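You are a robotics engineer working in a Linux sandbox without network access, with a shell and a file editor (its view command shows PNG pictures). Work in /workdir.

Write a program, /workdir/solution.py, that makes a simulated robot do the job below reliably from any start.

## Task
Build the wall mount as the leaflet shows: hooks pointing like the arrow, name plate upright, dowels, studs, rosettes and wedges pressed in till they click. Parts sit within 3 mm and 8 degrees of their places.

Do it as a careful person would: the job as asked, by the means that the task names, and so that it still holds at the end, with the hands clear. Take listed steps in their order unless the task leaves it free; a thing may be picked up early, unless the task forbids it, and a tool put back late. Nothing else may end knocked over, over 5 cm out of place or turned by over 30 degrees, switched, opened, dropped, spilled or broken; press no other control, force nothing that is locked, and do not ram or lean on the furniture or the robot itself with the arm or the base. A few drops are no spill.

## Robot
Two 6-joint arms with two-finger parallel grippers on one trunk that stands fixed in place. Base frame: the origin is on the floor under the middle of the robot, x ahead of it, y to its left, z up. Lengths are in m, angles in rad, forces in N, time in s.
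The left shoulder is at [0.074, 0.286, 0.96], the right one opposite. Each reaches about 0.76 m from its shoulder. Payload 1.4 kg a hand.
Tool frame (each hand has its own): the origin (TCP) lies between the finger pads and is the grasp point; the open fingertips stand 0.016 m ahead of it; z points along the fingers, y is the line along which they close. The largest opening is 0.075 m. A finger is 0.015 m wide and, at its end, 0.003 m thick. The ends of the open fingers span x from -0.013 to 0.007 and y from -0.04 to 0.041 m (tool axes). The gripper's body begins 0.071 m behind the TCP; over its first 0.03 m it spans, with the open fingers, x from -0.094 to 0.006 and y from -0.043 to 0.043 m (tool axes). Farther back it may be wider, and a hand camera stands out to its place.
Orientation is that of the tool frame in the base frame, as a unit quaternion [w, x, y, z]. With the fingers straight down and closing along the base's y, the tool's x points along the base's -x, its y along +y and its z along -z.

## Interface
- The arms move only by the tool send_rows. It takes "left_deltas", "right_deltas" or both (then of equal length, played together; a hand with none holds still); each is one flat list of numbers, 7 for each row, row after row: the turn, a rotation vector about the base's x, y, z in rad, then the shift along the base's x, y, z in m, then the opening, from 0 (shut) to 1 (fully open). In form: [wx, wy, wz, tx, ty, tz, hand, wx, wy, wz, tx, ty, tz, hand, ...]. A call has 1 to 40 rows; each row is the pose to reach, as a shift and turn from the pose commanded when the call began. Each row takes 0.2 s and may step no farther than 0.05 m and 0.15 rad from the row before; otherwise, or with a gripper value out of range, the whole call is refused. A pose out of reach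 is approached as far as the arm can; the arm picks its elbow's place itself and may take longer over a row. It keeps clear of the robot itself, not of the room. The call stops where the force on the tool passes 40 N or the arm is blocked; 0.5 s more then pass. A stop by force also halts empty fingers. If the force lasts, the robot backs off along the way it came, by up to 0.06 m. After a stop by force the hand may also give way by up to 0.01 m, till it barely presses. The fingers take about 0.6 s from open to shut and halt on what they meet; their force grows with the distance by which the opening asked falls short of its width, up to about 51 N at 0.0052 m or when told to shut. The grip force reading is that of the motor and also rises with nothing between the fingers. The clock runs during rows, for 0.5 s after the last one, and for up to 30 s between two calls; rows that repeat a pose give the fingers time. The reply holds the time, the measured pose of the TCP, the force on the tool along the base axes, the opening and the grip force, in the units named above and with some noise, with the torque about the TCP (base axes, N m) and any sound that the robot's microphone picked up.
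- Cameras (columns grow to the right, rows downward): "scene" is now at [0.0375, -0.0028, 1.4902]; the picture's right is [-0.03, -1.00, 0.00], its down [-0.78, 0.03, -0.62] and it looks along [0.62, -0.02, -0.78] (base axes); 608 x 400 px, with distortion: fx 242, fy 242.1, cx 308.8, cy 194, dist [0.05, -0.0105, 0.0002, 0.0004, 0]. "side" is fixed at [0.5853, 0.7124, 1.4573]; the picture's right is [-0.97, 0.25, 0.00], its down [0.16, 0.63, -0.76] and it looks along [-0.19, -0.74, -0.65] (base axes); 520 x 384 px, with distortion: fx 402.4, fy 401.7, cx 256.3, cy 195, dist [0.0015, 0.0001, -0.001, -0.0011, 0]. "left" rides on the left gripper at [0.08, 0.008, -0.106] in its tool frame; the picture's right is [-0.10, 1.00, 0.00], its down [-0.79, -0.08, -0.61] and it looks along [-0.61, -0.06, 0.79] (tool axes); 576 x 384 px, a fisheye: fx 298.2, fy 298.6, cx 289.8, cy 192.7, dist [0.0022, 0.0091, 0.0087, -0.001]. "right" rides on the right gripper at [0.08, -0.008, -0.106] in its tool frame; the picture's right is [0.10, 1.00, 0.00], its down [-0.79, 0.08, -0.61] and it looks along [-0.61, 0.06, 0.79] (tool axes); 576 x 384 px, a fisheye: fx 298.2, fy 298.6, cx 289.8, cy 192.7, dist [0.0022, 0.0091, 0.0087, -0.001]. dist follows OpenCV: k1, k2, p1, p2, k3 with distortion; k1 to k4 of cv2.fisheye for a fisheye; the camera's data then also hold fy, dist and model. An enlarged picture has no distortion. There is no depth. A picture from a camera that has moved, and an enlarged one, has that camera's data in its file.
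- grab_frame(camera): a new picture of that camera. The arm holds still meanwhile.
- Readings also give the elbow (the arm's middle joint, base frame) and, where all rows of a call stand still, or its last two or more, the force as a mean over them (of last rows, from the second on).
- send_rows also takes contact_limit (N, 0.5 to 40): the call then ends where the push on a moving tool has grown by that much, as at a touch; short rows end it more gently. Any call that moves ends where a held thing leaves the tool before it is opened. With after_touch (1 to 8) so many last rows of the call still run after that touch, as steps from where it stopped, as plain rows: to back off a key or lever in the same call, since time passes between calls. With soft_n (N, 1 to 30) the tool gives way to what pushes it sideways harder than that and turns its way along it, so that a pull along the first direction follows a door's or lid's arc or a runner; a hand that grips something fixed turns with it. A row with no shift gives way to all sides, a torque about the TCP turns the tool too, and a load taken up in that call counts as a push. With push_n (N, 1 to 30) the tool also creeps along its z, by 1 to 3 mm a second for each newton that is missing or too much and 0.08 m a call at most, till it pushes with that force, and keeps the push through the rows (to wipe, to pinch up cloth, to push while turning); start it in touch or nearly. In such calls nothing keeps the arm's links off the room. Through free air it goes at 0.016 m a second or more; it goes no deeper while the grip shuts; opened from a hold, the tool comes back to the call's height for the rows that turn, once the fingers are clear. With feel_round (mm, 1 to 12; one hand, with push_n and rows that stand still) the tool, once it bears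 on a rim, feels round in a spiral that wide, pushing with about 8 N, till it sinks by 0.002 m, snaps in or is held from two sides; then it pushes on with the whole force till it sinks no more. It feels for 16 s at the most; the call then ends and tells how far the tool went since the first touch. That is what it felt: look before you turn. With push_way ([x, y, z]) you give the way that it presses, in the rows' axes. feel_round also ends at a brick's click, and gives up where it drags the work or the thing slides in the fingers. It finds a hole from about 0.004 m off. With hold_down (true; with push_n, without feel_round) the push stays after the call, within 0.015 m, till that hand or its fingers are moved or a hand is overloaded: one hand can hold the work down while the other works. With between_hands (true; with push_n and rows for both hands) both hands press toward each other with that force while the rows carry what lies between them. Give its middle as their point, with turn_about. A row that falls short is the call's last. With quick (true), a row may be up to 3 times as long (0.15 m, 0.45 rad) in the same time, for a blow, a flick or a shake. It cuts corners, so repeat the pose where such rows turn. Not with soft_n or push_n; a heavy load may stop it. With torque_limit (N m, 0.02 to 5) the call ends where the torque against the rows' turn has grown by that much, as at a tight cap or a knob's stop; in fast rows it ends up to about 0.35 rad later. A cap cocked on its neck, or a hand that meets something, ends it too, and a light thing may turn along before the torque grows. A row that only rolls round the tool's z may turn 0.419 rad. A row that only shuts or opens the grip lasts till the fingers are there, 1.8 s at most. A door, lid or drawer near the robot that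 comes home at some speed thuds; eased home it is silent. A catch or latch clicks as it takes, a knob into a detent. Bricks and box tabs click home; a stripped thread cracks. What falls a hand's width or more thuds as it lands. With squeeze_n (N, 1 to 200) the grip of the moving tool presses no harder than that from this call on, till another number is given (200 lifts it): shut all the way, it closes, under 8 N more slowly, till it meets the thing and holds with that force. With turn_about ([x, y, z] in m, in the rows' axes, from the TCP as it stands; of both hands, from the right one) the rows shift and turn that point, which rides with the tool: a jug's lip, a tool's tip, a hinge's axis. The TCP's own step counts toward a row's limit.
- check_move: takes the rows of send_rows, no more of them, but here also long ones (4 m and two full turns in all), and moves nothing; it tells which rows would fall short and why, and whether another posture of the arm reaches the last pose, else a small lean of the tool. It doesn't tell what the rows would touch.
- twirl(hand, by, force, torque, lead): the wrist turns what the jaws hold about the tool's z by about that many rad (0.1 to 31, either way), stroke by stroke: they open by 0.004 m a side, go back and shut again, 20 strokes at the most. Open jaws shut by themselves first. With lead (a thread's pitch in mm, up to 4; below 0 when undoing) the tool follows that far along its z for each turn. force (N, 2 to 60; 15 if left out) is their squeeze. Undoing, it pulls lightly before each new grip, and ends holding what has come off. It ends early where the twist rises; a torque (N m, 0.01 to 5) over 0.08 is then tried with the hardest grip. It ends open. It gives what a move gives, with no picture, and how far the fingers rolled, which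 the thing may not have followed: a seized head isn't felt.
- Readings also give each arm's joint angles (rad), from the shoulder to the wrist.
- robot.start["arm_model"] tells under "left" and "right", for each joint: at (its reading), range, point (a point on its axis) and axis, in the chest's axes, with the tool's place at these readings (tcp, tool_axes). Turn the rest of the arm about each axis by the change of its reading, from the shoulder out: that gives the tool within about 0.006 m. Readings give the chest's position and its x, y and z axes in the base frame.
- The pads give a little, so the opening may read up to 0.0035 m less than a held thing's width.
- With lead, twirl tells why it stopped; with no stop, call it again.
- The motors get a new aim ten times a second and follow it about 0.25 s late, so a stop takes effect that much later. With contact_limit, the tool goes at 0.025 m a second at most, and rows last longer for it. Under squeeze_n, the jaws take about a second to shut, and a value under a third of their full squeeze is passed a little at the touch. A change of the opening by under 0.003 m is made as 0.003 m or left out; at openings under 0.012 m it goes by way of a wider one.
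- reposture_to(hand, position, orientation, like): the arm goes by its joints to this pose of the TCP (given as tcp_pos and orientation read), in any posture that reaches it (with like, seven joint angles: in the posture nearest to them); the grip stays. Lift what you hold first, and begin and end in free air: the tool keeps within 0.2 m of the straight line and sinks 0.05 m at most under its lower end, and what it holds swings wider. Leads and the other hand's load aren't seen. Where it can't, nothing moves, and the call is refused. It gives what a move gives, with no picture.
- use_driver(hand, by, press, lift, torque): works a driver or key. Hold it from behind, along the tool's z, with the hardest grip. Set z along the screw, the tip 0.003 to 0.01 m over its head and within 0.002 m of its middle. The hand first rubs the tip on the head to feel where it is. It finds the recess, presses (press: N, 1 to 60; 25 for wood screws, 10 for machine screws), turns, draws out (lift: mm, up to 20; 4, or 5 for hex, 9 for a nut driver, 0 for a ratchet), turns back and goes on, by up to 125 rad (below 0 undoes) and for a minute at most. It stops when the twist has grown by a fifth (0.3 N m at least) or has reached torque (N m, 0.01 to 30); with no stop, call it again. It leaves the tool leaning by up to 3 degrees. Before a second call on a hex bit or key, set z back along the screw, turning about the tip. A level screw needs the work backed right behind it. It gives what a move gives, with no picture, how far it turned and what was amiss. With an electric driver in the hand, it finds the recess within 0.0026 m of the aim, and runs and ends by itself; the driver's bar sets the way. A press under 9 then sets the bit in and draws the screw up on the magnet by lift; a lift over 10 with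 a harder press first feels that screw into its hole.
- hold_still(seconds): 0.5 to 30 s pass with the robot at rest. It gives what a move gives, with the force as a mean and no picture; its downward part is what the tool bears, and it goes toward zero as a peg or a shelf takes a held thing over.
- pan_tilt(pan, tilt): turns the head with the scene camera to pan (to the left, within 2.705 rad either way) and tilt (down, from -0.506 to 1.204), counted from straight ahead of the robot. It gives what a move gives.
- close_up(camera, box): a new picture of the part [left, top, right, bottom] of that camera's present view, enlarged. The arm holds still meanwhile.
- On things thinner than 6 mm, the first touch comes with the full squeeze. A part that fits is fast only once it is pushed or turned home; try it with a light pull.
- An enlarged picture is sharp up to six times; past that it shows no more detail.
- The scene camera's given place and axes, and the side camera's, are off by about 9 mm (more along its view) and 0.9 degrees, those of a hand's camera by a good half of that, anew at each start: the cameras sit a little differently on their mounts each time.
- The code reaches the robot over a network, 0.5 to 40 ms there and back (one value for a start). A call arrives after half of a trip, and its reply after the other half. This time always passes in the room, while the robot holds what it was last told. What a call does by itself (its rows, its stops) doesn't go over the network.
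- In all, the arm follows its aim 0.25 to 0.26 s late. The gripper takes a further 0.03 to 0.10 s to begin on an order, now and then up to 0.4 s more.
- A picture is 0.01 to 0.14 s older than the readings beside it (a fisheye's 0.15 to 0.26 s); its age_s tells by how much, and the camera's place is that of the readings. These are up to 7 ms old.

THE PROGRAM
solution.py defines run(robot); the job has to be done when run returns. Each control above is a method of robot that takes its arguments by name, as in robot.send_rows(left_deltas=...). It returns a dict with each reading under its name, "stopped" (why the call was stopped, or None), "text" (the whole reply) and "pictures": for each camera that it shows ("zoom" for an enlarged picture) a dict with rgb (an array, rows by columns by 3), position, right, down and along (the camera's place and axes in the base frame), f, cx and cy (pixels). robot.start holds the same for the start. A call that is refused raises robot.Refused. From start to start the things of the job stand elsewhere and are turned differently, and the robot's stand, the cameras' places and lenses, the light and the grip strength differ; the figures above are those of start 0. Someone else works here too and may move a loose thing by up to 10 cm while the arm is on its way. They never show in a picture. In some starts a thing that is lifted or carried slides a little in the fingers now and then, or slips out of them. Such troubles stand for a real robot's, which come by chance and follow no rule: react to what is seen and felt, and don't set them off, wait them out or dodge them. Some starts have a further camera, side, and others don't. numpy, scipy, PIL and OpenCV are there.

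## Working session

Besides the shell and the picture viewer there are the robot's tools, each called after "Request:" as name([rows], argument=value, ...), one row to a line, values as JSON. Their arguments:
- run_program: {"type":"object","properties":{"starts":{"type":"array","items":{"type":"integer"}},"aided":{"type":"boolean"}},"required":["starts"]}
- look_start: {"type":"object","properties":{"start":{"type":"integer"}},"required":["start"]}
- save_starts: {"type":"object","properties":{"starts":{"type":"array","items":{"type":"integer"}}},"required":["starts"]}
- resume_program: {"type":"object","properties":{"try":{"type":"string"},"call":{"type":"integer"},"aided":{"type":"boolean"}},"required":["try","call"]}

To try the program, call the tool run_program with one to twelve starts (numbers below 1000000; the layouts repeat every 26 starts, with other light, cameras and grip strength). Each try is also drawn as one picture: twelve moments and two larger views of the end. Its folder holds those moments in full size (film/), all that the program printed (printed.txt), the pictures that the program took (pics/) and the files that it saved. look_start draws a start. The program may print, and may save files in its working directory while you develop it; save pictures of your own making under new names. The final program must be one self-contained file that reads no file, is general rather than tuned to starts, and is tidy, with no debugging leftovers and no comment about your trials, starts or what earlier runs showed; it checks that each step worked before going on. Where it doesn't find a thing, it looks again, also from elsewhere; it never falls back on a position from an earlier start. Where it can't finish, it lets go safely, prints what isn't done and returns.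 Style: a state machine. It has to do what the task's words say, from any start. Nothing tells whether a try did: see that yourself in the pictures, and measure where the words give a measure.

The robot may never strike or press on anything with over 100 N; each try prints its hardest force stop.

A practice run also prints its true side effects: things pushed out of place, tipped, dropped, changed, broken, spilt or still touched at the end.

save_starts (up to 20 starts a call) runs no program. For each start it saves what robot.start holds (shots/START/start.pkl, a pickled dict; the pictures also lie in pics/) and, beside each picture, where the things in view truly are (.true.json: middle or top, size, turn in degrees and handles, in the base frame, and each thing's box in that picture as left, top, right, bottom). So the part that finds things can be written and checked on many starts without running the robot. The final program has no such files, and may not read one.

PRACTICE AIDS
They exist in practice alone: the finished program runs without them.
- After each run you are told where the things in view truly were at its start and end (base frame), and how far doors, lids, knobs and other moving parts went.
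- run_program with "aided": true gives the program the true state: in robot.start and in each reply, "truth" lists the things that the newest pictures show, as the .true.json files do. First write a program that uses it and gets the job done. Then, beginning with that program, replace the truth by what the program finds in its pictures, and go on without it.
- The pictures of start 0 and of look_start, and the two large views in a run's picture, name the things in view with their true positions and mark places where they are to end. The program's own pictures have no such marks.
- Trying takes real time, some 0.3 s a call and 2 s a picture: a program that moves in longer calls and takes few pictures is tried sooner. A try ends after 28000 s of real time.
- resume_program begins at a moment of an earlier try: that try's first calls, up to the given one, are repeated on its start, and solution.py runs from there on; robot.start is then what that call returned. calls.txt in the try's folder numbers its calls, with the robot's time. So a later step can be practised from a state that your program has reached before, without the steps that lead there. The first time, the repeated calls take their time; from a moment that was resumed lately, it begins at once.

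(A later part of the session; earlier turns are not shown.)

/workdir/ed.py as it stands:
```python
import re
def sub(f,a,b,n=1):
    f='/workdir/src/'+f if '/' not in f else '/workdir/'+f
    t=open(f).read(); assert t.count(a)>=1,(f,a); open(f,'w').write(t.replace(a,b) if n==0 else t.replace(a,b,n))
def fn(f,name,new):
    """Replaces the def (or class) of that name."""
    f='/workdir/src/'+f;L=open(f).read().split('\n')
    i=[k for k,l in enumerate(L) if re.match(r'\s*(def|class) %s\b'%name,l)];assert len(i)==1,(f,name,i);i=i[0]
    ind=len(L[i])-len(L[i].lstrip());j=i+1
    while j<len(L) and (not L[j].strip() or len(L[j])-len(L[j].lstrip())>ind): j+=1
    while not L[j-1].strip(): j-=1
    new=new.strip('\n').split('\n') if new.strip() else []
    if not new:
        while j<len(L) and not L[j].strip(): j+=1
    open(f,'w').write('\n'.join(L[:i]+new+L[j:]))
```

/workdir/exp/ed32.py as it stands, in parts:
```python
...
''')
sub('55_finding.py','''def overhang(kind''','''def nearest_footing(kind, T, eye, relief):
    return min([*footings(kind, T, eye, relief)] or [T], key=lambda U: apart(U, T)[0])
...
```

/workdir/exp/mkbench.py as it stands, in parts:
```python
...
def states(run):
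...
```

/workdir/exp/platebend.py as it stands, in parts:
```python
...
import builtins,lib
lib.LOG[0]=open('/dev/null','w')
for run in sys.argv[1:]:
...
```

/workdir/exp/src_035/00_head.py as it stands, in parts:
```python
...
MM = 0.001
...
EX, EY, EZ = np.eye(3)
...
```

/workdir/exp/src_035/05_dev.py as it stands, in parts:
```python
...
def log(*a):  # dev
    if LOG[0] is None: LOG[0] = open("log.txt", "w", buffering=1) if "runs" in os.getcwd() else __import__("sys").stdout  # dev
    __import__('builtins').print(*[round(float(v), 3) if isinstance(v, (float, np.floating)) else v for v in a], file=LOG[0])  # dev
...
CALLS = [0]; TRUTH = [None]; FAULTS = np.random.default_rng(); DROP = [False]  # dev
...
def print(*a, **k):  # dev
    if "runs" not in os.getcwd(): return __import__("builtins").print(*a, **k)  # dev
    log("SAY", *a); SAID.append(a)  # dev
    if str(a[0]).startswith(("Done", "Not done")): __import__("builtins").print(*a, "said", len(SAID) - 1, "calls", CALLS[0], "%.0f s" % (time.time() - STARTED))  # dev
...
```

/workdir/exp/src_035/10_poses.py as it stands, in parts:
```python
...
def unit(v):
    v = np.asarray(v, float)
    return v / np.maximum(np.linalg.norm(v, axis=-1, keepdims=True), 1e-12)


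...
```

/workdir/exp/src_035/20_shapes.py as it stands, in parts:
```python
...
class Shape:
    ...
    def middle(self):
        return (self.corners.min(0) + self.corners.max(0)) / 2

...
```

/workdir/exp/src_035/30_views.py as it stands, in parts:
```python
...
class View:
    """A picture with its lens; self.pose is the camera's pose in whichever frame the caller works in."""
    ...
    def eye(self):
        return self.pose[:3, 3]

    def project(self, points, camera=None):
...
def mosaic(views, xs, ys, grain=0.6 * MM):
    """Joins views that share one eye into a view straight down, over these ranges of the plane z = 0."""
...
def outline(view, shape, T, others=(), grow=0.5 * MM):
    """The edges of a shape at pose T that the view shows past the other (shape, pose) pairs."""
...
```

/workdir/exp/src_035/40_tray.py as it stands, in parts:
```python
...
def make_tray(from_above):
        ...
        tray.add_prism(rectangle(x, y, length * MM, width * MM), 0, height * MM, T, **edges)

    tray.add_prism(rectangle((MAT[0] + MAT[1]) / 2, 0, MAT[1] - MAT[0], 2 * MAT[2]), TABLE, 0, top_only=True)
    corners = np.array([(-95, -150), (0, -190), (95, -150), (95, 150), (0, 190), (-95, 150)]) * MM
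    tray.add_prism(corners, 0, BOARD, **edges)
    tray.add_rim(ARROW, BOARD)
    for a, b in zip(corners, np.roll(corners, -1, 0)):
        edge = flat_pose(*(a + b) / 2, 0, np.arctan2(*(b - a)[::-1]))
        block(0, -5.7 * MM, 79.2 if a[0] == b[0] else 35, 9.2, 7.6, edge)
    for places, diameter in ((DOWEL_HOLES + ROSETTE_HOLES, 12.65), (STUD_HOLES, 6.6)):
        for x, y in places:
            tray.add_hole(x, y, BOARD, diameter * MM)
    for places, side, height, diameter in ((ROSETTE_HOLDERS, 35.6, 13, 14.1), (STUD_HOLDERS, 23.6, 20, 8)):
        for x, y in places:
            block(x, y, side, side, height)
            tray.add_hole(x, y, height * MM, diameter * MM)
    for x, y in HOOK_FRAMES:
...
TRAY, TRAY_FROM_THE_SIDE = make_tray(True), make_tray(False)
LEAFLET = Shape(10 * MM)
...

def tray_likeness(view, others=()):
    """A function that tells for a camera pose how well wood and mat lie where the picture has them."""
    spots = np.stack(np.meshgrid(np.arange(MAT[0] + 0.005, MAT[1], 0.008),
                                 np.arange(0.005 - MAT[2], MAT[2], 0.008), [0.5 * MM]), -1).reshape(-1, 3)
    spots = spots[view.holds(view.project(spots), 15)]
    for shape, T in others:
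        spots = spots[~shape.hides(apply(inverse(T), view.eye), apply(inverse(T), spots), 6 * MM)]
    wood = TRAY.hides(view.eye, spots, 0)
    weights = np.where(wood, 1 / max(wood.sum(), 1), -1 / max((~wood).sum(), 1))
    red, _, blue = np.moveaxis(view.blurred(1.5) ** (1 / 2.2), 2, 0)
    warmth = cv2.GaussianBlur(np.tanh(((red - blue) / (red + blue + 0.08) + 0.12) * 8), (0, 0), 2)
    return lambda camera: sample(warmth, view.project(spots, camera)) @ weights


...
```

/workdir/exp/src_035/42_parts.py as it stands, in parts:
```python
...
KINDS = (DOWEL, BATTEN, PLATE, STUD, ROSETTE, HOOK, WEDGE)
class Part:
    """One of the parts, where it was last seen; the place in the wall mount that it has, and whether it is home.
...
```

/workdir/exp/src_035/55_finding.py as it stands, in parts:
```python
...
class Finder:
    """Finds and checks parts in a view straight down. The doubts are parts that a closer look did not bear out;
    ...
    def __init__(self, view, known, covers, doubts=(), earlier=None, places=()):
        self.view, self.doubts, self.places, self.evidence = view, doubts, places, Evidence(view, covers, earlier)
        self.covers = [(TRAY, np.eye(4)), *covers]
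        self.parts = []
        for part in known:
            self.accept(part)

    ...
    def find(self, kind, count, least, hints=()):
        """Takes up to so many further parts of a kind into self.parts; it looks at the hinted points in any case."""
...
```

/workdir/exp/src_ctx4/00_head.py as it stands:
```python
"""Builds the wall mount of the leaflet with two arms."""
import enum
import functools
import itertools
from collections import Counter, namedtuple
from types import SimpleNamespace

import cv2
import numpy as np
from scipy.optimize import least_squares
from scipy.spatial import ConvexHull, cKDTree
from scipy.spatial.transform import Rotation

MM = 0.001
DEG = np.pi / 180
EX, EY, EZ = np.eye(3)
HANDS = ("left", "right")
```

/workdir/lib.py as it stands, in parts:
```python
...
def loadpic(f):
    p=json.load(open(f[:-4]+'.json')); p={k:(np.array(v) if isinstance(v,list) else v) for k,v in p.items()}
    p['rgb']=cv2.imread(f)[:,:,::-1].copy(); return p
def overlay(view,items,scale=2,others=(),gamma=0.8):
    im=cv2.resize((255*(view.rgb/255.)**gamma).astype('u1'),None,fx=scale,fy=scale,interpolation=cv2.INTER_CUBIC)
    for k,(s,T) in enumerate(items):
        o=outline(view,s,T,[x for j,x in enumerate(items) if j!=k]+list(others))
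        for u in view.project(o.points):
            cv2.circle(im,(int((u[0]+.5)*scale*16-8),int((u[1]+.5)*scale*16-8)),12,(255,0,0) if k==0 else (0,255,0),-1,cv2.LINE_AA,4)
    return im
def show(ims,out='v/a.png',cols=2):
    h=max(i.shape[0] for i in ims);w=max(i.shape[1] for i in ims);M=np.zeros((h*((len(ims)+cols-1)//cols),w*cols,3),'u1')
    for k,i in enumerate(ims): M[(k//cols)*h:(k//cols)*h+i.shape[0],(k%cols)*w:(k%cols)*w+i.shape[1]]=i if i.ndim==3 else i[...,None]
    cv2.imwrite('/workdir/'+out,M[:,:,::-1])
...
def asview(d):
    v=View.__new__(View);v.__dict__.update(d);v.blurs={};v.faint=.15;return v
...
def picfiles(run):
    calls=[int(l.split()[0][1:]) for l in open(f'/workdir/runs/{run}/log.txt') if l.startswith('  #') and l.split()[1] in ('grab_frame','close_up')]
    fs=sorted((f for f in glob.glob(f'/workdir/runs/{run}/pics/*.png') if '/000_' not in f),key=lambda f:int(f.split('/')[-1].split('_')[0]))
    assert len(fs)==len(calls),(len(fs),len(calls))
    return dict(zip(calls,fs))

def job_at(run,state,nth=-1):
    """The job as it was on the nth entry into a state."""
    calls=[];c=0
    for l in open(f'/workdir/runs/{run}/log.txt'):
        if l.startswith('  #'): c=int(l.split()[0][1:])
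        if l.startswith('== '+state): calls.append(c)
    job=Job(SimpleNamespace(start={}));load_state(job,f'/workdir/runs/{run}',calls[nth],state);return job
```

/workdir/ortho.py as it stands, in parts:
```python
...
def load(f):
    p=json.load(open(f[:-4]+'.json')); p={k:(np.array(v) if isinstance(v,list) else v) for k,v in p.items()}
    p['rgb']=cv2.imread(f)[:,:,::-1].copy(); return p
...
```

```bash
cd /workdir && ls runs/035_start48/dbg | sed -n 1,70p | tr '\n' ' '; cat exp/pics.py; grep -nE "^found|^refit|^plan|^shove|^== SEARCH" runs/035_start48/log.txt | sed -n 38,80p | cut -c1-150; ./py - <<'E'
import cv2,glob
f=sorted(glob.glob('/workdir/runs/035_start48/dbg/*stock.jpg'))[0];im=cv2.imread(f);print(f,im.shape)
cv2.imwrite('/workdir/v/a.png',cv2.resize(im,None,fx=.75,fy=.75,interpolation=cv2.INTER_AREA))
E
```

```text
0011_stock.jpg 0047_refit.jpg 0050_refit.jpg 0054_grasp.jpg 0057_held.jpg 0060_held.jpg 0063_held.jpg 0066_held.jpg 0077_refit.jpg 0080_refit.jpg 0088_grasp.jpg 0091_held.jpg 0094_held.jpg 0097_held.jpg 0100_held.jpg 0111_refit.jpg 0114_refit.jpg 0120_grasp.jpg 0123_held.jpg 0126_held.jpg 0129_held.jpg 0132_held.jpg 0135_held.jpg 0146_refit.jpg 0146_stock.jpg 0149_refit.jpg 0149_stock.jpg 0155_stock.jpg 0158_refit.jpg 0158_stock.jpg 0164_stock.jpg 0167_refit.jpg 0185_refit.jpg 0201_stock.jpg 0204_refit.jpg 0204_stock.jpg 0210_stock.jpg 0213_refit.jpg 0216_refit.jpg 0219_refit.jpg 0222_refit.jpg 0231_refit.jpg 0234_refit.jpg 0237_refit.jpg 0240_refit.jpg 0253_refit.jpg 0256_refit.jpg 0259_refit.jpg 0262_refit.jpg 0274_stock.jpg 0277_refit.jpg 0280_refit.jpg 0283_refit.jpg 0289_grasp.jpg 0292_held.jpg 0295_held.jpg 0298_held.jpg 0301_held.jpg 0311_refit.jpg 0313_refit.jpg 0318_grasp.jpg 0320_held.jpg 0322_held.jpg 0324_held.jpg 0326_held.jpg 0328_held.jpg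 0330_refit.jpg 0338_refit.jpg 0340_refit.jpg 0343_grasp.jpg import glob,cv2,numpy as np,sys
# pics.py size run:call ...
S=int(sys.argv[1]);ims=[]
for a in sys.argv[2:]:
    run,c=a.split(':');f=glob.glob(f'/workdir/runs/{run}/dbg/{int(c):04d}_*.jpg')[0]
    im=cv2.imread(f);h,w=im.shape[:2];k=S/max(h,w);im=cv2.resize(im,None,fx=k,fy=k,interpolation=cv2.INTER_AREA)
    im=(255*(im/255.)**.8).astype('u1')
    M=np.zeros((S,S,3),'u1');M[:im.shape[0],:im.shape[1]]=im
    cv2.putText(M,a,(3,14),0,.5,(0,0,255),1);ims.append(M)
n=min(len(ims),1300//S);ims+=[ims[0]*0]*(-len(ims)%n)
cv2.imwrite('/workdir/v/a.png',np.vstack([np.hstack(ims[k:k+n]) for k in range(0,len(ims),n)]))
468:shove left +11/-89 [-101.361  -46.273   28.934] [ 0. 19.  0.] 0 from [-100.719  -19.266   13.494]
508:refit dowel [0.2 -0.5 0.0 | -0.1 0.0 0.0] 0.475 at [-100.7  -21.7   14.3]
512:shove right +16/136 [-101.567   -1.96    36.616] [-32.336  13.394   0.   ] 6 from [-100.545   -4.74    13.51 ]
547:found dowel 0.619 [-57.5 171.1  25.5] [-0.  0.  1.] 0.041
557:refit dowel [-2.7 7.0 -0.4 | -4.1 0.1 0.0] 0.177 at [-60.3 178.    8.1]
584:found dowel 0.628 [-61.9 169.2  28.8] [0.63 0.27 0.72] 24.934
594:refit dowel [10.9 5.3 -1.3 | -2.8 -5.6 4.3] 0.42 at [-61.8 169.8  15.1]
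597:plan left 1.402 width 12.0 ('-0/33', 7.0, array([-61.8, 169.8,  15.1])) ('+40/-90', 7.0, array([-79.,  75.,   6.])) grip [-5.354  0.    34.825]
604:refit dowel [1.9 1.4 -1.1 | -3.3 3.2 -10.0] 0.366 at [-59.9 171.2  14.1]
607:plan left 1.528 width 12.0 ('-4/25', 7.0, array([-59.9, 171.2,  14.1])) ('+40/-90', 7.0, array([-79.,  75.,   6.])) grip [-5.354  0.    34.825]
614:refit dowel [-0.8 -0.8 -0.7 | -0.6 -3.4 3.1] 0.406 at [-60.7 170.4  13.3]
620:refit dowel [-7.7 -3.0 1.7 | -12.6 6.8 -9.0] 0.418 at [-68.4 167.4  15.1]
635:plan left 2.494 width 12.0 ('-4/28', 7.0, array([-68.4, 167.4,  15.1])) ('+50/-0', 7.0, array([-79.,  75.,   6.])) grip [-7.326  0.    33.716]
642:refit dowel [-2.6 -0.2 9.5 | -12.5 10.4 -7.4] 0.486 at [-71.  167.1  24.6]
645:plan left 3.342 width 12.0 ('-4/24', 7.0, array([-71. , 167.1,  24.6])) ('+65/-0', 7.0, array([-79.,  75.,   6.])) grip [-9.85   0.    31.455]
652:refit dowel [-0.2 -0.0 -1.8 | -7.9 -2.7 -2.4] 0.469 at [-71.2 167.1  22.8]
655:plan left 3.381 width 12.0 ('-5/25', 7.0, array([-71.2, 167.1,  22.8])) ('+65/-0', 7.0, array([-79.,  75.,   6.])) grip [-9.85  -0.    31.455]
662:refit dowel [0.2 0.1 1.1 | -0.6 2.0 -0.3] 0.509 at [-71.  167.3  23.9]
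668:refit dowel [0.5 -0.4 -2.6 | 0.1 -0.2 0.1] 0.555 at [-70.5 166.9  21.3]
700:refit dowel [-2.9 0.2 -0.2 | -0.7 0.2 2.5] 0.514 at [-73.4 167.1  21.1]
704:plan left 4.114 width 12.0 ('-7/27', 7.0, array([-73.4, 167.1,  21.1])) ('+65/-0', 7.0, array([-79.,  75.,   6.])) grip [-9.85  -0.    31.455]
711:refit dowel [4.5 -1.0 -9.8 | -2.8 5.7 -4.0] 0.641 at [-68.9 166.1  11.2]
714:plan left 16.135 width 34.0 ('+46/-67', 2.0, array([-68.9, 166.1,  11.2])) ('+45/-90', 7.0, array([-173., -218.,   12.])) grip [  7.071 -10.607  1
721:refit dowel [2.7 10.8 -2.4 | -9.8 5.1 0.2] 0.445 at [-66.2 177.    8.8]
724:plan left 6.09 width 12.0 ('+8/25', 2.5, array([-66.2, 177. ,  11.2])) ('+5/120', 4.5, array([-91.5, 455.3,  -5. ])) grip [-12.757   0.     25.397
731:refit dowel [-4.8 -11.6 0.7 | -0.1 1.7 -1.5] 0.523 at [-71.  165.4  11.9]
735:shove left +15/90 [-33.083 183.396  27.908] [-59.128 -24.492   0.   ] 0 from [-55.365 172.044  12.377]
760:found dowel 0.57 [ 131.3 -233.2    6. ] [-0. -0.  1.] -0.023
770:refit dowel [0.1 0.2 0.3 | -0.2 -0.0 0.0] 0.799 at [ 131.4 -232.9  -10.7]
773:plan right 1.582 width 12.0 ('+35/15', 7.0, array([ 131.4, -232.9,  -10.7])) ('+35/-0', 7.0, array([-79.,  75.,   6.])) grip [-3.605  0.    35.021
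780:refit dowel [-0.4 -0.6 0.1 | -0.1 0.2 0.0] 0.771 at [ 131.  -233.5  -10.6]
786:refit dowel [-0.3 0.2 0.3 | 0.0 -0.1 0.0] 0.791 at [ 130.7 -233.3  -10.3]
849:plan right 1.061 width 40.0 ('+15/0', 7.0, array([ -20.1, -244.8,    0.3])) ('+15/-0', 7.0, array([  0., -75.,  19.])) grip [-14.854   0.     19.9
855:refit batten [0.3 -0.3 -0.7 | -0.6 -0.2 -0.1] 0.752 at [ -19.8 -245.    -0.4]
860:refit batten [0.3 0.1 -0.2 | 0.2 -0.1 -0.0] 0.832 at [ -19.6 -245.    -0.7]
912:refit batten [-0.8 -0.2 0.2 | 0.2 0.7 0.4] 0.741 at [  0.4 -74.9  19.1]
926:plan left 1.061 width 40.0 ('+15/-0', 7.0, array([-20. , 245. ,   0.3])) ('+15/-0', 7.0, array([ 0., 75., 19.])) grip [-20.65   -0.     21.427]
932:refit batten [-0.1 0.1 -0.1 | 0.4 0.0 0.0] 0.708 at [-20.2 245.    0.2]
937:refit batten [0.1 -0.2 -0.2 | -0.4 -0.0 -0.0] 0.698 at [-20.  244.8   0. ]
991:refit batten [-0.1 0.2 -2.3 | 0.3 0.1 0.2] 0.804 at [ 0.5 75.4 18.9]
1005:plan right 1.545 width 32.0 ('+30/74', 7.0, array([-182.8,  -30.9,    0.1])) ('+30/90', 7.0, array([ 0.,  0., 19.])) grip [  0.    -11.219  20.07
1013:refit plate [-0.2 0.4 -0.3 | 0.0 0.3 -0.1] 0.834 at [-183.   -30.5   -0.2]
1019:refit plate [-0.2 -0.5 0.5 | -0.1 0.1 0.1] 0.786 at [-183.1  -31.1    0.3]
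/workdir/runs/035_start48/dbg/0011_stock.jpg (928, 2064, 3)
```

View /workdir/v/a.png

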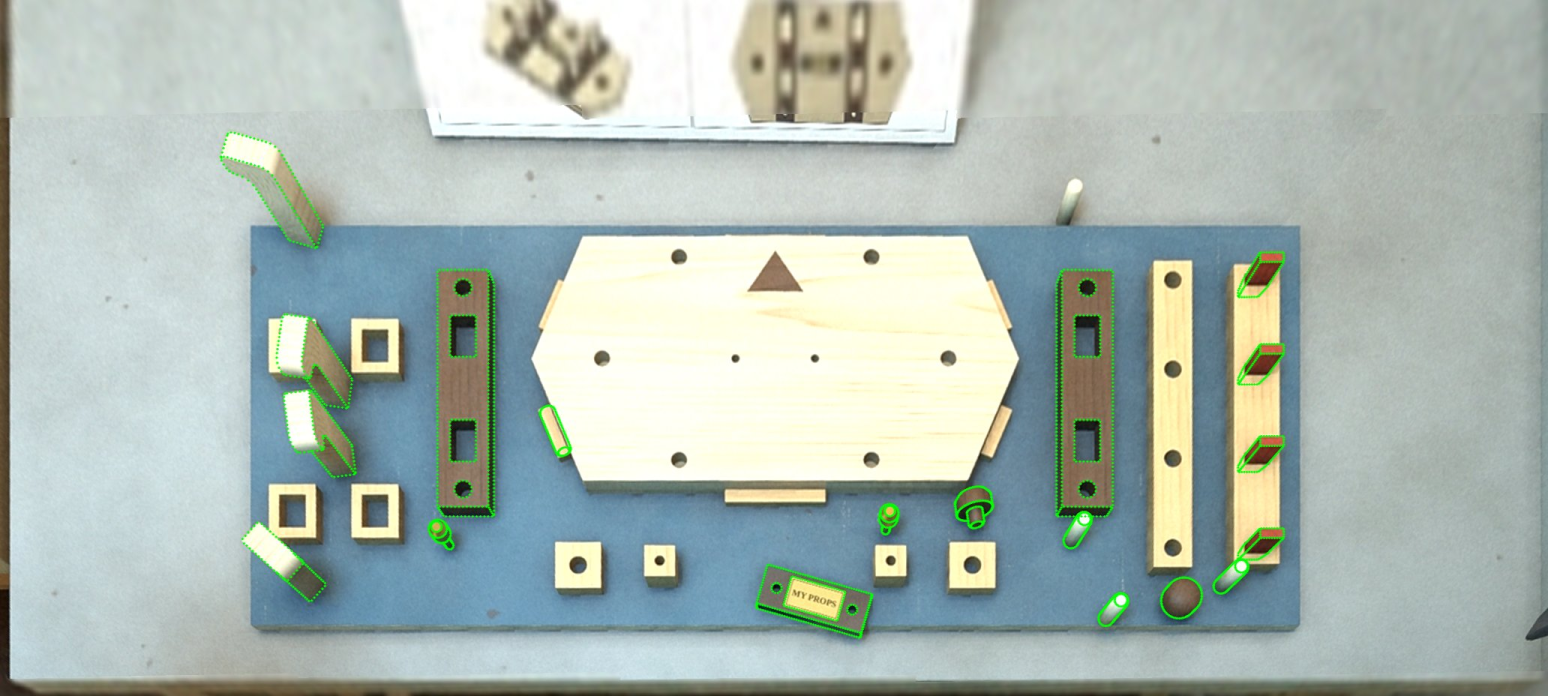

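```bash
cd /workdir && cat src/00_head.py && cat exp/rb5.py && cat > exp/mkmos2.py <<'E'
# first head mosaics of recorded runs -> v/mos2/RUN.pkl (with the parts as they were later seen from near)
from lib import *
import os
os.makedirs('v/mos2',exist_ok=True)
for run in sorted(r.split('/')[-1] for p in sys.argv[1:] for r in glob.glob(f'runs/{p}_*')):
    try:
        job=job_at(run,'CALIBRATE',0)
    except Exception as e: print(run,e);continue
    pf=picfiles(run);c=CALLS[0];ks=[k for k in sorted(pf) if k<=c][-5:]
    views=[View(loadpic(pf[k])) for k in ks]
    for v in views: v.pose=job.rig.head.pose
    m=mosaic([views[-1]]+views[:-1],(-0.26,0.3),(-0.62,0.62))
    d={k:v for k,v in m.__dict__.items() if k not in('blurs','light')}
    pickle.dump(dict(m=d,leaflet=job.bench.leaflet[0][1],parts=[(p.kind.name,p.pose) for p in job.bench.parts]),open(f'v/mos2/{run}.pkl','wb'))
    print(run,ks,len(job.bench.parts))
E
timeout 500 ./py exp/mkmos2.py 035 033 022 021 | tail -40
```

```text
"""Builds the wall mount of the leaflet with two arms."""
import enum
import functools
import itertools
import re
from collections import Counter, namedtuple
from types import SimpleNamespace

import cv2
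import numpy as np
from scipy.ndimage import median_filter
from scipy.optimize import least_squares
from scipy.spatial import ConvexHull, cKDTree
from scipy.spatial.transform import Rotation

MM = 0.001
DEG = np.pi / 180
EX, EY, EZ = np.eye(3)
HANDS = ("left", "right")
sys_path=__import__('sys').path.insert(0,'exp')
from rb import *
for i,s,T,t,e in pickle.load(open('v/rb4.pkl','rb')):
    d=ROWS[i];k=next(k for k in KINDS if k.name==d.name)
    if s>=float(sys.argv[1]) and np.linalg.norm(e[:3])/MM+np.linalg.norm(e[3:])/DEG/3>=float(sys.argv[2]): print(d.run.split('start')[1],d.call,d.name,d.state[:3],'2' if d.second else '','%.2f>%.2f'%(d.support,s),short(e),(apply(T,k.shape.middle)/MM).round(1),T[2,:3].round(2),'clr %.1f'%(BARE_TRAY.grown(-1).clearance(apply(T,k.shape.skin))/MM))
021_start63 operands could not be broadcast together with shapes (0,) (3,) 
021_start64 operands could not be broadcast together with shapes (0,) (3,) 
021_start65 operands could not be broadcast together with shapes (0,) (3,) 
021_start67 operands could not be broadcast together with shapes (0,) (3,) 
021_start68 operands could not be broadcast together with shapes (0,) (3,) 
021_start69 operands could not be broadcast together with shapes (0,) (3,) 
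021_start70 operands could not be broadcast together with shapes (0,) (3,) 
022_start78 operands could not be broadcast together with shapes (0,) (3,) 
022_start79 operands could not be broadcast together with shapes (0,) (3,) 
022_start82 operands could not be broadcast together with shapes (0,) (3,) 
022_start83 operands could not be broadcast together with shapes (0,) (3,) 
022_start87 operands could not be broadcast together with shapes (0,) (3,) 
022_start88 operands could not be broadcast together with shapes (0,) (3,) 
022_start92 operands could not be broadcast together with shapes (0,) (3,) 
033_start20 operands could not be broadcast together with shapes (0,) (3,) 
033_start21 operands could not be broadcast together with shapes (0,) (3,) 
033_start22 operands could not be broadcast together with shapes (0,) (3,) 
033_start23 operands could not be broadcast together with shapes (0,) (3,) 
033_start24 operands could not be broadcast together with shapes (0,) (3,) 
033_start25 operands could not be broadcast together with shapes (0,) (3,) 
035_start138 [7, 8, 9, 10, 11] 19
035_start31 [7, 8, 9, 10, 11] 19
035_start35 [7, 8, 9, 10, 11] 19
035_start38 [7, 8, 9, 10, 11] 19
035_start46 [7, 8, 9, 10, 11] 19
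035_start47 [7, 8, 9, 10, 11] 19
035_start48 [7, 8, 9, 10, 11] 19
035_start51 [7, 8, 9, 10, 11] 19
```

```bash
cd /workdir && cat > exp/mkmos2.py <<'E'
# first head mosaics of recorded runs -> v/mos2/RUN.pkl
from lib import *
import os
os.makedirs('v/mos2',exist_ok=True)
class Loader(pickle.Unpickler):
    def persistent_load(self,p): return tuple(p) if p[0]!='part' else SimpleNamespace(p=p).__dict__.values().__iter__().__next__()[:3]+(tuple(map(tuple,p[3])),)
for run in sorted(r.split('/')[-1] for p in sys.argv[1:] for r in glob.glob(f'runs/{p}_*')):
    try:
        with open(f'runs/{run}/states.pkl','rb') as f:
            while True:
                d=Loader(f).load()
                if d['state']=='CALIBRATE': break
        pf=picfiles(run)
    except Exception as e: print(run,e);continue
    ks=[k for k in sorted(pf) if k<=d['call']][-5:]
    views=[View(loadpic(pf[k])) for k in ks]
    for v in views: v.pose=d['head']
    m=mosaic([views[-1]]+views[:-1],(-0.26,0.3),(-0.62,0.62))
    s={k:v for k,v in m.__dict__.items() if k not in('blurs','light')}
    pickle.dump(dict(m=s,leaflet=d['leaflet'],parts=[(KINDS[p[2]].name,np.array(p[3])) for p in d['parts']]),open(f'v/mos2/{run}.pkl','wb'))
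    print(run,ks[-1],len(d['parts']),end='; ')
E
ls runs | cut -d_ -f1 | uniq -c | tr '\n' ' '; timeout 550 ./py exp/mkmos2.py 035 033 032 022 021 020 019 018 017 016 | tail -40; du -sh v/mos2; df -h . | tail -1
```

```text
      1 002      10 003      10 004       1 005       2 006       1 007       1 008       1 009       1 010       2 011       3 012       5 013       5 014       6 016       2 017       7 018       6 019       1 020       7 021       7 022       7 023       1 024       1 025       1 026       1 027       1 028       1 029       1 030       1 031       7 032       6 033       1 034       8 035 016_start26 11 19; 016_start27 11 19; 016_start28 11 19; 016_start34 11 19; 016_start40 11 19; 016_start71 11 19; 017_start28 [Errno 2] No such file or directory: 'runs/017_start28/states.pkl'
017_start34 [Errno 2] No such file or directory: 'runs/017_start34/states.pkl'
018_start52 11 19; 018_start54 11 19; 018_start58 11 19; 018_start60 11 19; 018_start61 11 19; 018_start66 11 19; 018_start97 11 19; 019_start53 11 19; 019_start55 11 19; 019_start56 11 19; 019_start57 11 19; 019_start59 11 19; 019_start62 11 19; 020_start53 [Errno 2] No such file or directory: 'runs/020_start53/states.pkl'
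021_start63 11 19; 021_start64 11 19; 021_start65 11 19; 021_start67 11 19; 021_start68 11 19; 021_start69 11 19; 021_start70 11 19; 022_start78 11 19; 022_start79 11 19; 022_start82 11 19; 022_start83 11 19; 022_start87 11 19; 022_start88 11 19; 022_start92 11 19; 032_start105 11 19; 032_start109 11 19; 032_start110 11 19; 032_start112 11 19; 032_start113 11 19; 032_start116 11 19; 032_start118 11 19; 033_start20 11 19; 033_start21 11 19; 033_start22 11 19; 033_start23 11 19; 033_start24 11 19; 033_start25 11 19; 035_start138 11 19; 035_start31 11 19; 035_start35 11 19; 035_start38 11 19; 035_start46 11 19; 035_start47 11 19; 035_start48 11 19; 035_start51 11 19; 297M	v/mos2
/dev/vda        252G   18G   64G  22% /
```

```bash
cd /workdir && python3 - <<'E'
import sys; sys.path.insert(0,'/workdir')
from ed import *
sub('40_tray.py','''def tray_likeness(''','''class TrayEdges:
    """The tray's own edges as a view shows them. They hide the edges of a part that run there, which tell nothing."""

    def __init__(self, view):
        line = outline(view, TRAY_FROM_THE_SIDE, np.eye(4))
        self.rays, self.across = np.vstack([unit(line.points - view.eye), EZ]), np.vstack([line.out, EX])
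        self.tree = cKDTree(self.rays)

    def hides(self, eye, points, _):
        rays, depths = unit(points - eye), np.linalg.norm(points - eye, axis=1, keepdims=True)
        nearest = self.tree.query(rays)[1]
        gaps = (self.rays[nearest] - rays) * depths
        return (np.linalg.norm(gaps, axis=1) < 2.5 * MM) & (np.abs((gaps * self.across[nearest]).sum(1)) < ACROSS[0])


ACROSS = [1.2 * MM]


def tray_likeness(''')
sub('55_finding.py','self.covers = [(TRAY, np.eye(4)), *covers]','self.covers = [(TRAY, np.eye(4)), *covers]\n        self.tray_edges = (TrayEdges(view), np.eye(4))')
E
cat > exp/det2.py <<'E'
from lib import *
import os
log.__globals__['LOG'][0]=open('/dev/null','w')
names=os.environ.get('K','dowel').split(',');ACROSS[0]=float(os.environ.get('A',1.2))*MM
for f in sys.argv[1:]:
    d=pickle.load(open(f,'rb'));v=asview(d['m']);t0=time.time()
    parts=[Part(next(k for k in KINDS if k.name==n),T) for n,T in d['parts']];msg=''
    for name in names:
        kind=next(k for k in KINDS if k.name==name)
        F=Finder(v,[p for p in parts if p.kind is not kind],[(LEAFLET,d['leaflet'])]);n=len(F.parts)
        F.find(kind,kind.count+1,.1)
        was=[p for p in parts if p.kind is kind]
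        msg+=' '+name+' '+' '.join('%.2f'%p.merit+('' if min(np.linalg.norm(p.middle-q.middle) for q in was)<3*MM else '(%d,%d)'%tuple(p.middle[:2]/MM)) for p in F.parts[n:])
    print(f.split('/')[-1][:-4],msg,'%.0fs'%(time.time()-t0),flush=True)
E
cat > exp/all2.sh <<'E'
cd /workdir; L=(v/mos2/*.pkl); n=${#L[@]}; (./py exp/det2.py ${L[@]:0:$((n/2))} > /tmp/a.txt & ./py exp/det2.py ${L[@]:$((n/2))} > /tmp/b.txt; wait); cat /tmp/a.txt /tmp/b.txt
E
timeout 560 bash exp/all2.sh > /tmp/base.txt; cat /tmp/base.txt
```

```text
016_start26  dowel 1.02 1.08 1.15 1.18 0.40(-110,227) 4s
016_start27  dowel 1.11 1.34 1.23 1.17 0.53(-207,8) 3s
016_start28  dowel 1.02 1.14 1.30 1.14 0.41(-111,224) 3s
016_start34  dowel 1.11 1.14 1.20 1.02 0.51(-80,-254) 4s
016_start40  dowel 1.16 1.13 1.06 1.04 0.39(-98,228) 4s
016_start71  dowel 1.05 1.01 0.98 0.97 0.62(-61,169) 4s
018_start52  dowel 1.01 1.09 1.08 1.03 0.35(-110,227) 4s
018_start54  dowel 1.03 1.14 1.20 1.01 0.42(-97,229) 4s
018_start58  dowel 1.13 0.98 0.89 0.81 0.29(46,250) 3s
018_start60  dowel 1.18 1.10 0.98 1.03 0.32(-79,-257) 3s
018_start61  dowel 1.17 1.19 1.27 1.24 0.33(-97,229) 4s
018_start66  dowel 1.14 1.12 1.06 0.98 0.35(-99,227) 4s
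018_start97  dowel 1.07 1.05 1.17 1.01 0.38(-109,227) 3s
019_start53  dowel 0.97 1.16 1.01 1.07 0.57(-207,8) 3s
019_start55  dowel 1.16 1.14 0.94 1.08 0.52(-66,225) 3s
019_start56  dowel 1.06 1.01 1.02 0.82 0.16(96,306) 3s
019_start57  dowel 1.28 1.18 1.19 0.97 0.31(-152,-246) 3s
019_start59  dowel 1.17 1.27 1.22 0.78 0.39(-110,227) 3s
019_start62  dowel 1.12 0.92 1.16 0.87 0.27(-100,-254) 3s
021_start63  dowel 1.00 1.03 1.06 0.91 0.35(-100,255) 3s
021_start64  dowel 1.21 1.07 0.93 0.94 0.41(-150,228) 3s
021_start65  dowel 1.11 1.31 1.15 0.65 0.35(-97,229) 4s
021_start67  dowel 1.02 1.03 0.87 0.99 0.46(-197,32) 3s
021_start68  dowel 1.09 0.96 0.96 1.07 0.37(-99,-255) 4s
021_start69  dowel 0.95 1.06 0.98 1.11 0.37(-110,224) 3s
021_start70  dowel 1.00 1.05 1.05 1.03 0.42(-199,-58) 3s
022_start78  dowel 1.14 1.17 1.18 1.12 0.45(-110,227) 4s
022_start79  dowel 1.04 1.28 1.07 1.08 0.64(-208,8) 4s
022_start82  dowel 1.09 1.14 0.98 1.21 0.22(48,-1) 3s
022_start83  dowel 1.23 1.10 0.98 1.02 0.44(-149,-219) 4s
022_start87  dowel 1.13 1.29 1.18 1.16 0.38(-110,226) 4s
022_start88  dowel 1.06 0.91 1.16 1.04 0.30(-99,-254) 4s
022_start92  dowel 1.13 1.17 1.02 1.02 0.33(-99,-254) 3s
032_start105  dowel 1.11 1.24 1.20 1.13 0.56(-209,8) 3s
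032_start109  dowel 1.13 1.08 1.13 0.97 0.32(-111,224) 3s
032_start110  dowel 0.87 1.14 1.02 0.86 0.53(-107,225) 4s
032_start112  dowel 1.07 1.18 1.20 1.03 0.51(-79,-257) 3s
032_start113  dowel 1.10 1.25 1.26 1.06 0.33(-98,228) 3s
032_start116  dowel 1.05 1.14 0.93 0.83 0.42(-161,238) 3s
032_start118  dowel 1.01 0.87 0.83 0.77 0.38(-110,224) 3s
033_start20  dowel 0.87 1.25 1.07 1.18 0.36(-111,227) 3s
033_start21  dowel 1.01 1.19 1.25 1.35 0.45(-200,-325) 4s
033_start22  dowel 1.11 1.13 1.10 1.09 0.43(-98,229) 3s
033_start23  dowel 1.21 1.17 1.16 1.23 0.49(-71,225) 3s
033_start24  dowel 1.15 1.15 1.16 1.23 0.42(-99,230) 3s
033_start25  dowel 1.06 1.10 1.24 1.25 0.35(-100,228) 3s
035_start138  dowel 1.03 1.11 1.17 1.03 0.49(-81,-254) 3s
035_start31  dowel 1.01 1.12 1.19 1.24 0.42(-149,-219) 4s
035_start35  dowel 1.05 1.20 1.12 1.28 0.34(-109,226) 4s
035_start38  dowel 1.16 1.10 0.98 1.02 0.48(-161,238) 3s
035_start46  dowel 0.90 1.14 1.11 0.94 0.31(-79,223) 3s
035_start47  dowel 0.89 1.11 1.20 1.37 0.43(-200,-325) 3s
035_start48  dowel 0.98 0.92 0.83 0.83 0.72(131,-233) 4s
035_start51  dowel 0.97 1.05 1.05 1.02 0.51(-231,30) 4s
```

```bash
cd /workdir && python3 - <<'E'
import sys; sys.path.insert(0,'/workdir')
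from ed import *
sub('55_finding.py','''        self.covers = [(TRAY, np.eye(4)), *covers]
        self.tray_edges = (TrayEdges(view), np.eye(4))''','''        self.covers = [(TRAY, np.eye(4)), (TrayEdges(view), np.eye(4)), *covers]''')
E
cat > exp/sum2.py <<'E'
import sys,re,numpy as np
for f in sys.argv[1:]:
    R={}
    for l in open(f):
        w=l.split();k=None
        for x in w[1:-1]:
            if x[0].isalpha(): k=x;R.setdefault(k,([],[]));continue
            R[k]['(' in x].append((float(x.split('(')[0]),w[0][9:]+x[4:]))
    for k,(t,x) in R.items():
        print(f,k,'true mean %.2f n %d'%(np.mean([a for a,_ in t]),len(t)),sorted(t)[:6],'\n     false mean %.2f'%np.mean([a for a,_ in x] or [0]),sorted(x)[::-1][:7])
E
timeout 560 bash exp/all2.sh > /tmp/new.txt; python3 exp/sum2.py /tmp/base.txt /tmp/new.txt; A=0.8 timeout 300 bash exp/all2.sh > /tmp/new8.txt; python3 exp/sum2.py /tmp/new8.txt; grep start48 /tmp/new*.txt
```

```text
/tmp/base.txt dowel true mean 1.08 n 216 [(0.65, '65'), (0.77, '118'), (0.78, '59'), (0.81, '58'), (0.82, '56'), (0.83, '116')] 
     false mean 0.41 [(0.72, '48(131,-233)'), (0.64, '79(-208,8)'), (0.62, '71(-61,169)'), (0.57, '53(-207,8)'), (0.56, '105(-209,8)'), (0.53, '27(-207,8)'), (0.53, '110(-107,225)')]
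/tmp/new.txt dowel true mean 1.09 n 212 [(0.65, '65'), (0.74, '48'), (0.74, '62'), (0.79, '59'), (0.81, '58'), (0.83, '116')] 
     false mean 0.45 [(1.05, '69(126,-294)'), (0.93, '46(-146,-425)'), (0.93, '118(-168,-390)'), (0.71, '48(131,-233)'), (0.69, '48(-56,172)'), (0.58, '79(-208,8)'), (0.58, '71(-63,168)')]
/tmp/new8.txt dowel true mean 1.08 n 212 [(0.65, '65'), (0.78, '48'), (0.79, '59'), (0.79, '62'), (0.81, '58'), (0.82, '56')] 
     false mean 0.45 [(1.06, '69(126,-294)'), (0.94, '46(-146,-425)'), (0.92, '118(-168,-390)'), (0.78, '48(-56,172)'), (0.72, '48(131,-233)'), (0.71, '71(-57,170)'), (0.6, '79(-208,8)')]
/tmp/new.txt:035_start48  dowel 1.02 0.92 0.74 0.71(131,-233) 0.69(-56,172) 4s
/tmp/new8.txt:035_start48  dowel 1.02 0.92 0.78 0.78(-56,172) 0.72(131,-233) 3s
```

```bash
cd /workdir && ./py - <<'E'
from lib import *
ims=[]
for r in ('035_start48','016_start71','035_start35'):
    d=pickle.load(open(f'v/mos2/{r}.pkl','rb'));v=asview(d['m'])
    im=overlay(v,[(TRAY_FROM_THE_SIDE,np.eye(4))],6,gamma=1.3)
    for c in ((-.055,.172,0),(-.055,-.172,0),(-.1,-.02,0),(.055,.172,0)):
        u=(v.project(np.array(c))*6).astype(int);ims.append(im[u[1]-200:u[1]+200,u[0]-170:u[0]+170])
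show(ims,cols=4)
E
```

```text
(no output)
```

View /workdir/v/a.png

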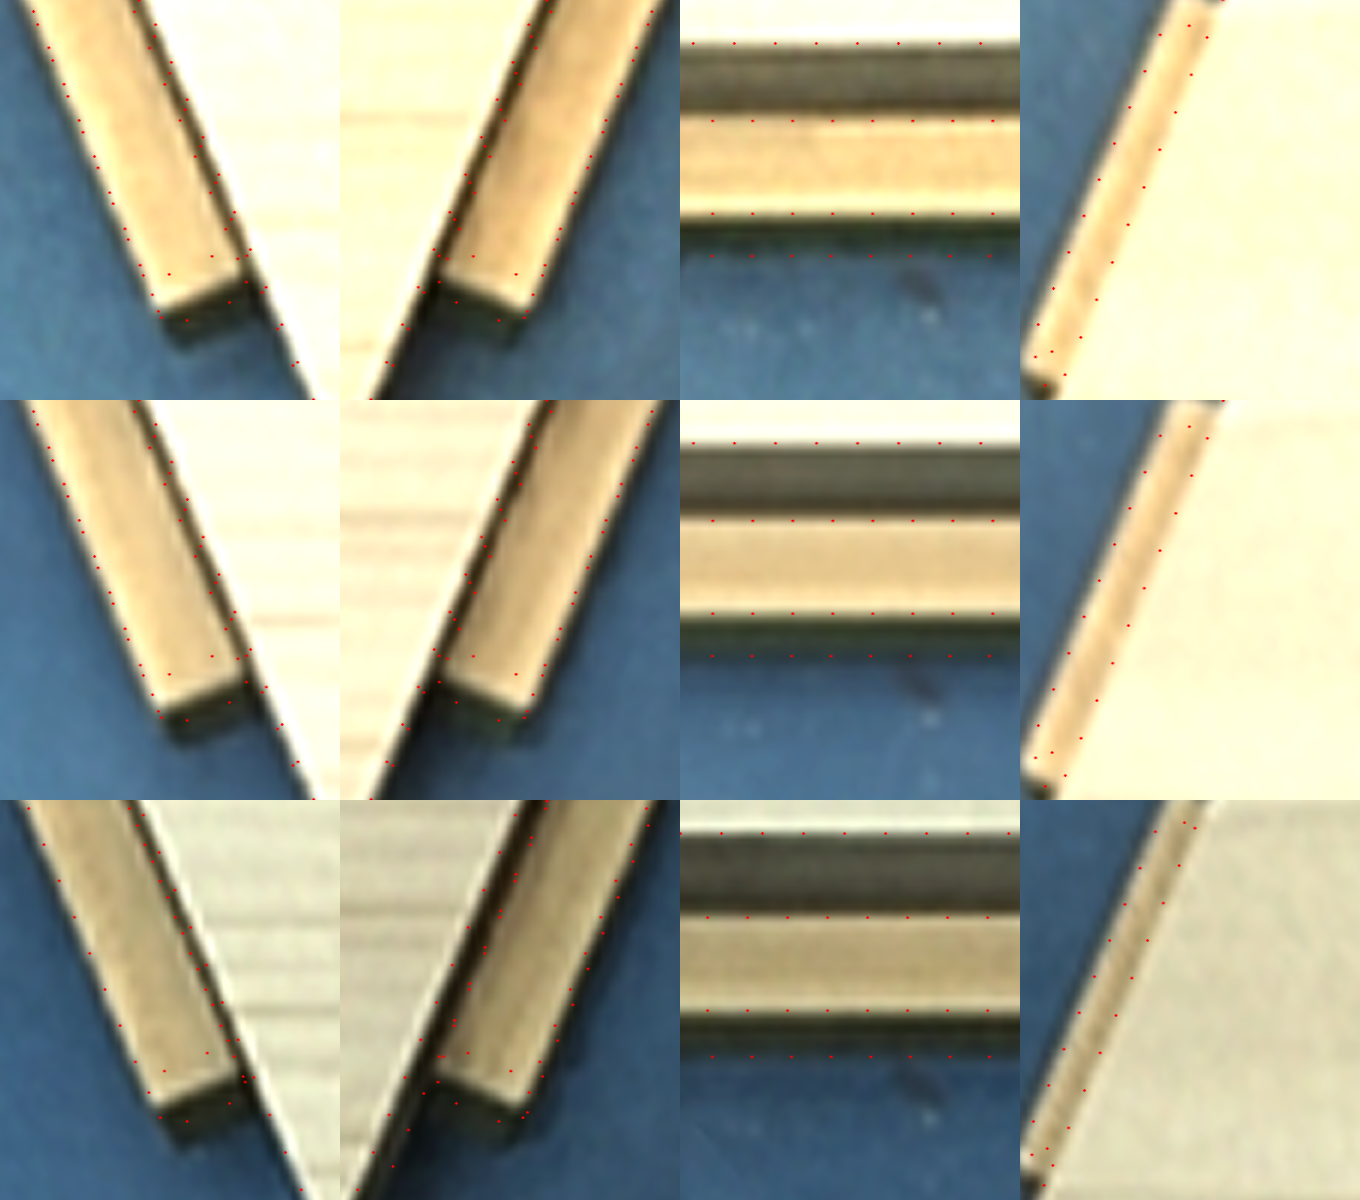

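```bash
cd /workdir && sed -i 's/79.2 if a\[0\] == b\[0\] else 35, 9.2/79.2 if a[0] == b[0] else 40.6, 9.2/' src/40_tray.py && ./py - <<'E'
from lib import *
ims=[]
for r in ('035_start48','035_start35'):
    d=pickle.load(open(f'v/mos2/{r}.pkl','rb'));v=asview(d['m'])
    im=overlay(v,[(TRAY_FROM_THE_SIDE,np.eye(4))],4,gamma=1.3)
    for c in ((-.045,.175,0),(-.045,-.175,0),(-.1,-.03,0),(.05,.175,0),(.05,-.175,0)):
        u=(v.project(np.array(c))*4).astype(int);ims.append(im[u[1]-200:u[1]+200,u[0]-130:u[0]+130])
show(ims,cols=5)
E
timeout 400 bash exp/all2.sh > /tmp/new.txt; python3 exp/sum2.py /tmp/new.txt; grep start48 /tmp/new.txt
```

```text
/tmp/new.txt dowel true mean 1.09 n 212 [(0.65, '65'), (0.74, '48'), (0.74, '62'), (0.79, '59'), (0.81, '58'), (0.83, '116')] 
     false mean 0.44 [(1.05, '69(126,-294)'), (0.93, '46(-146,-425)'), (0.93, '118(-168,-390)'), (0.71, '48(131,-233)'), (0.58, '79(-208,8)'), (0.53, '110(-107,225)'), (0.52, '55(-66,225)')]
035_start48  dowel 1.02 0.92 0.74 0.71(131,-233) 0.47(-111,226) 3s
```

View /workdir/v/a.png

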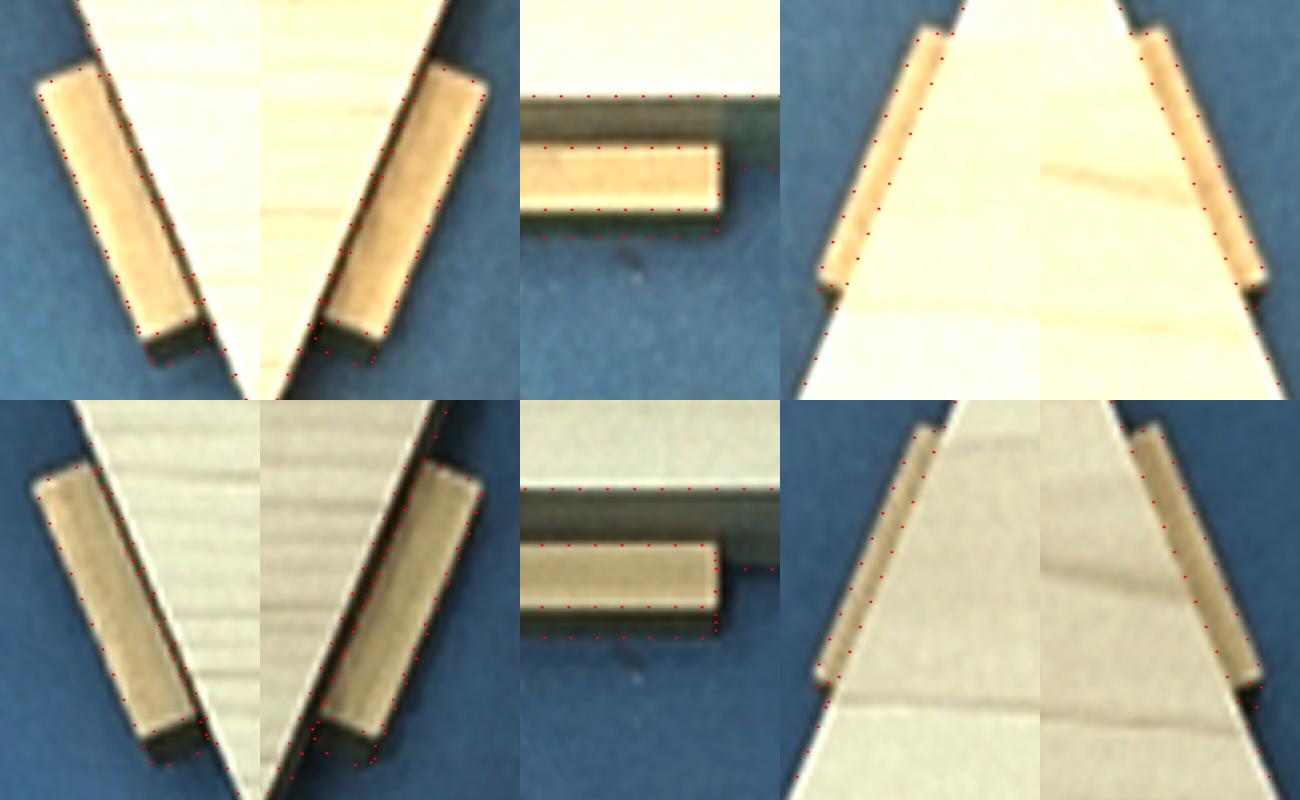

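```bash
cd /workdir && for r in 021_start69 035_start46 032_start118; do echo $r; grep -E "^found dowel|^refit dowel" runs/$r/log.txt | head -9 | cut -c1-110; done 2>&1 | grep -E "start|1[23][0-9].*-29|-14[0-9].*-42|-1[67][0-9].*-3[89]"; K=batten,hook,plate,wedge,rosette,stud A=0 timeout 570 bash exp/all2.sh > /tmp/base2.txt;  python3 exp/sum2.py /tmp/base2.txt; wc -l /tmp/base2.txt
```

```text
021_start69
035_start46
032_start118
found dowel 0.766 [-174. -385.   17.] [0. 0. 1.] 0.006
refit dowel [-0.2 -0.1 0.0 | -0.2 -0.2 -0.0] 0.856 at [-174.2 -385.1    0. ]
0 /tmp/base2.txt
```

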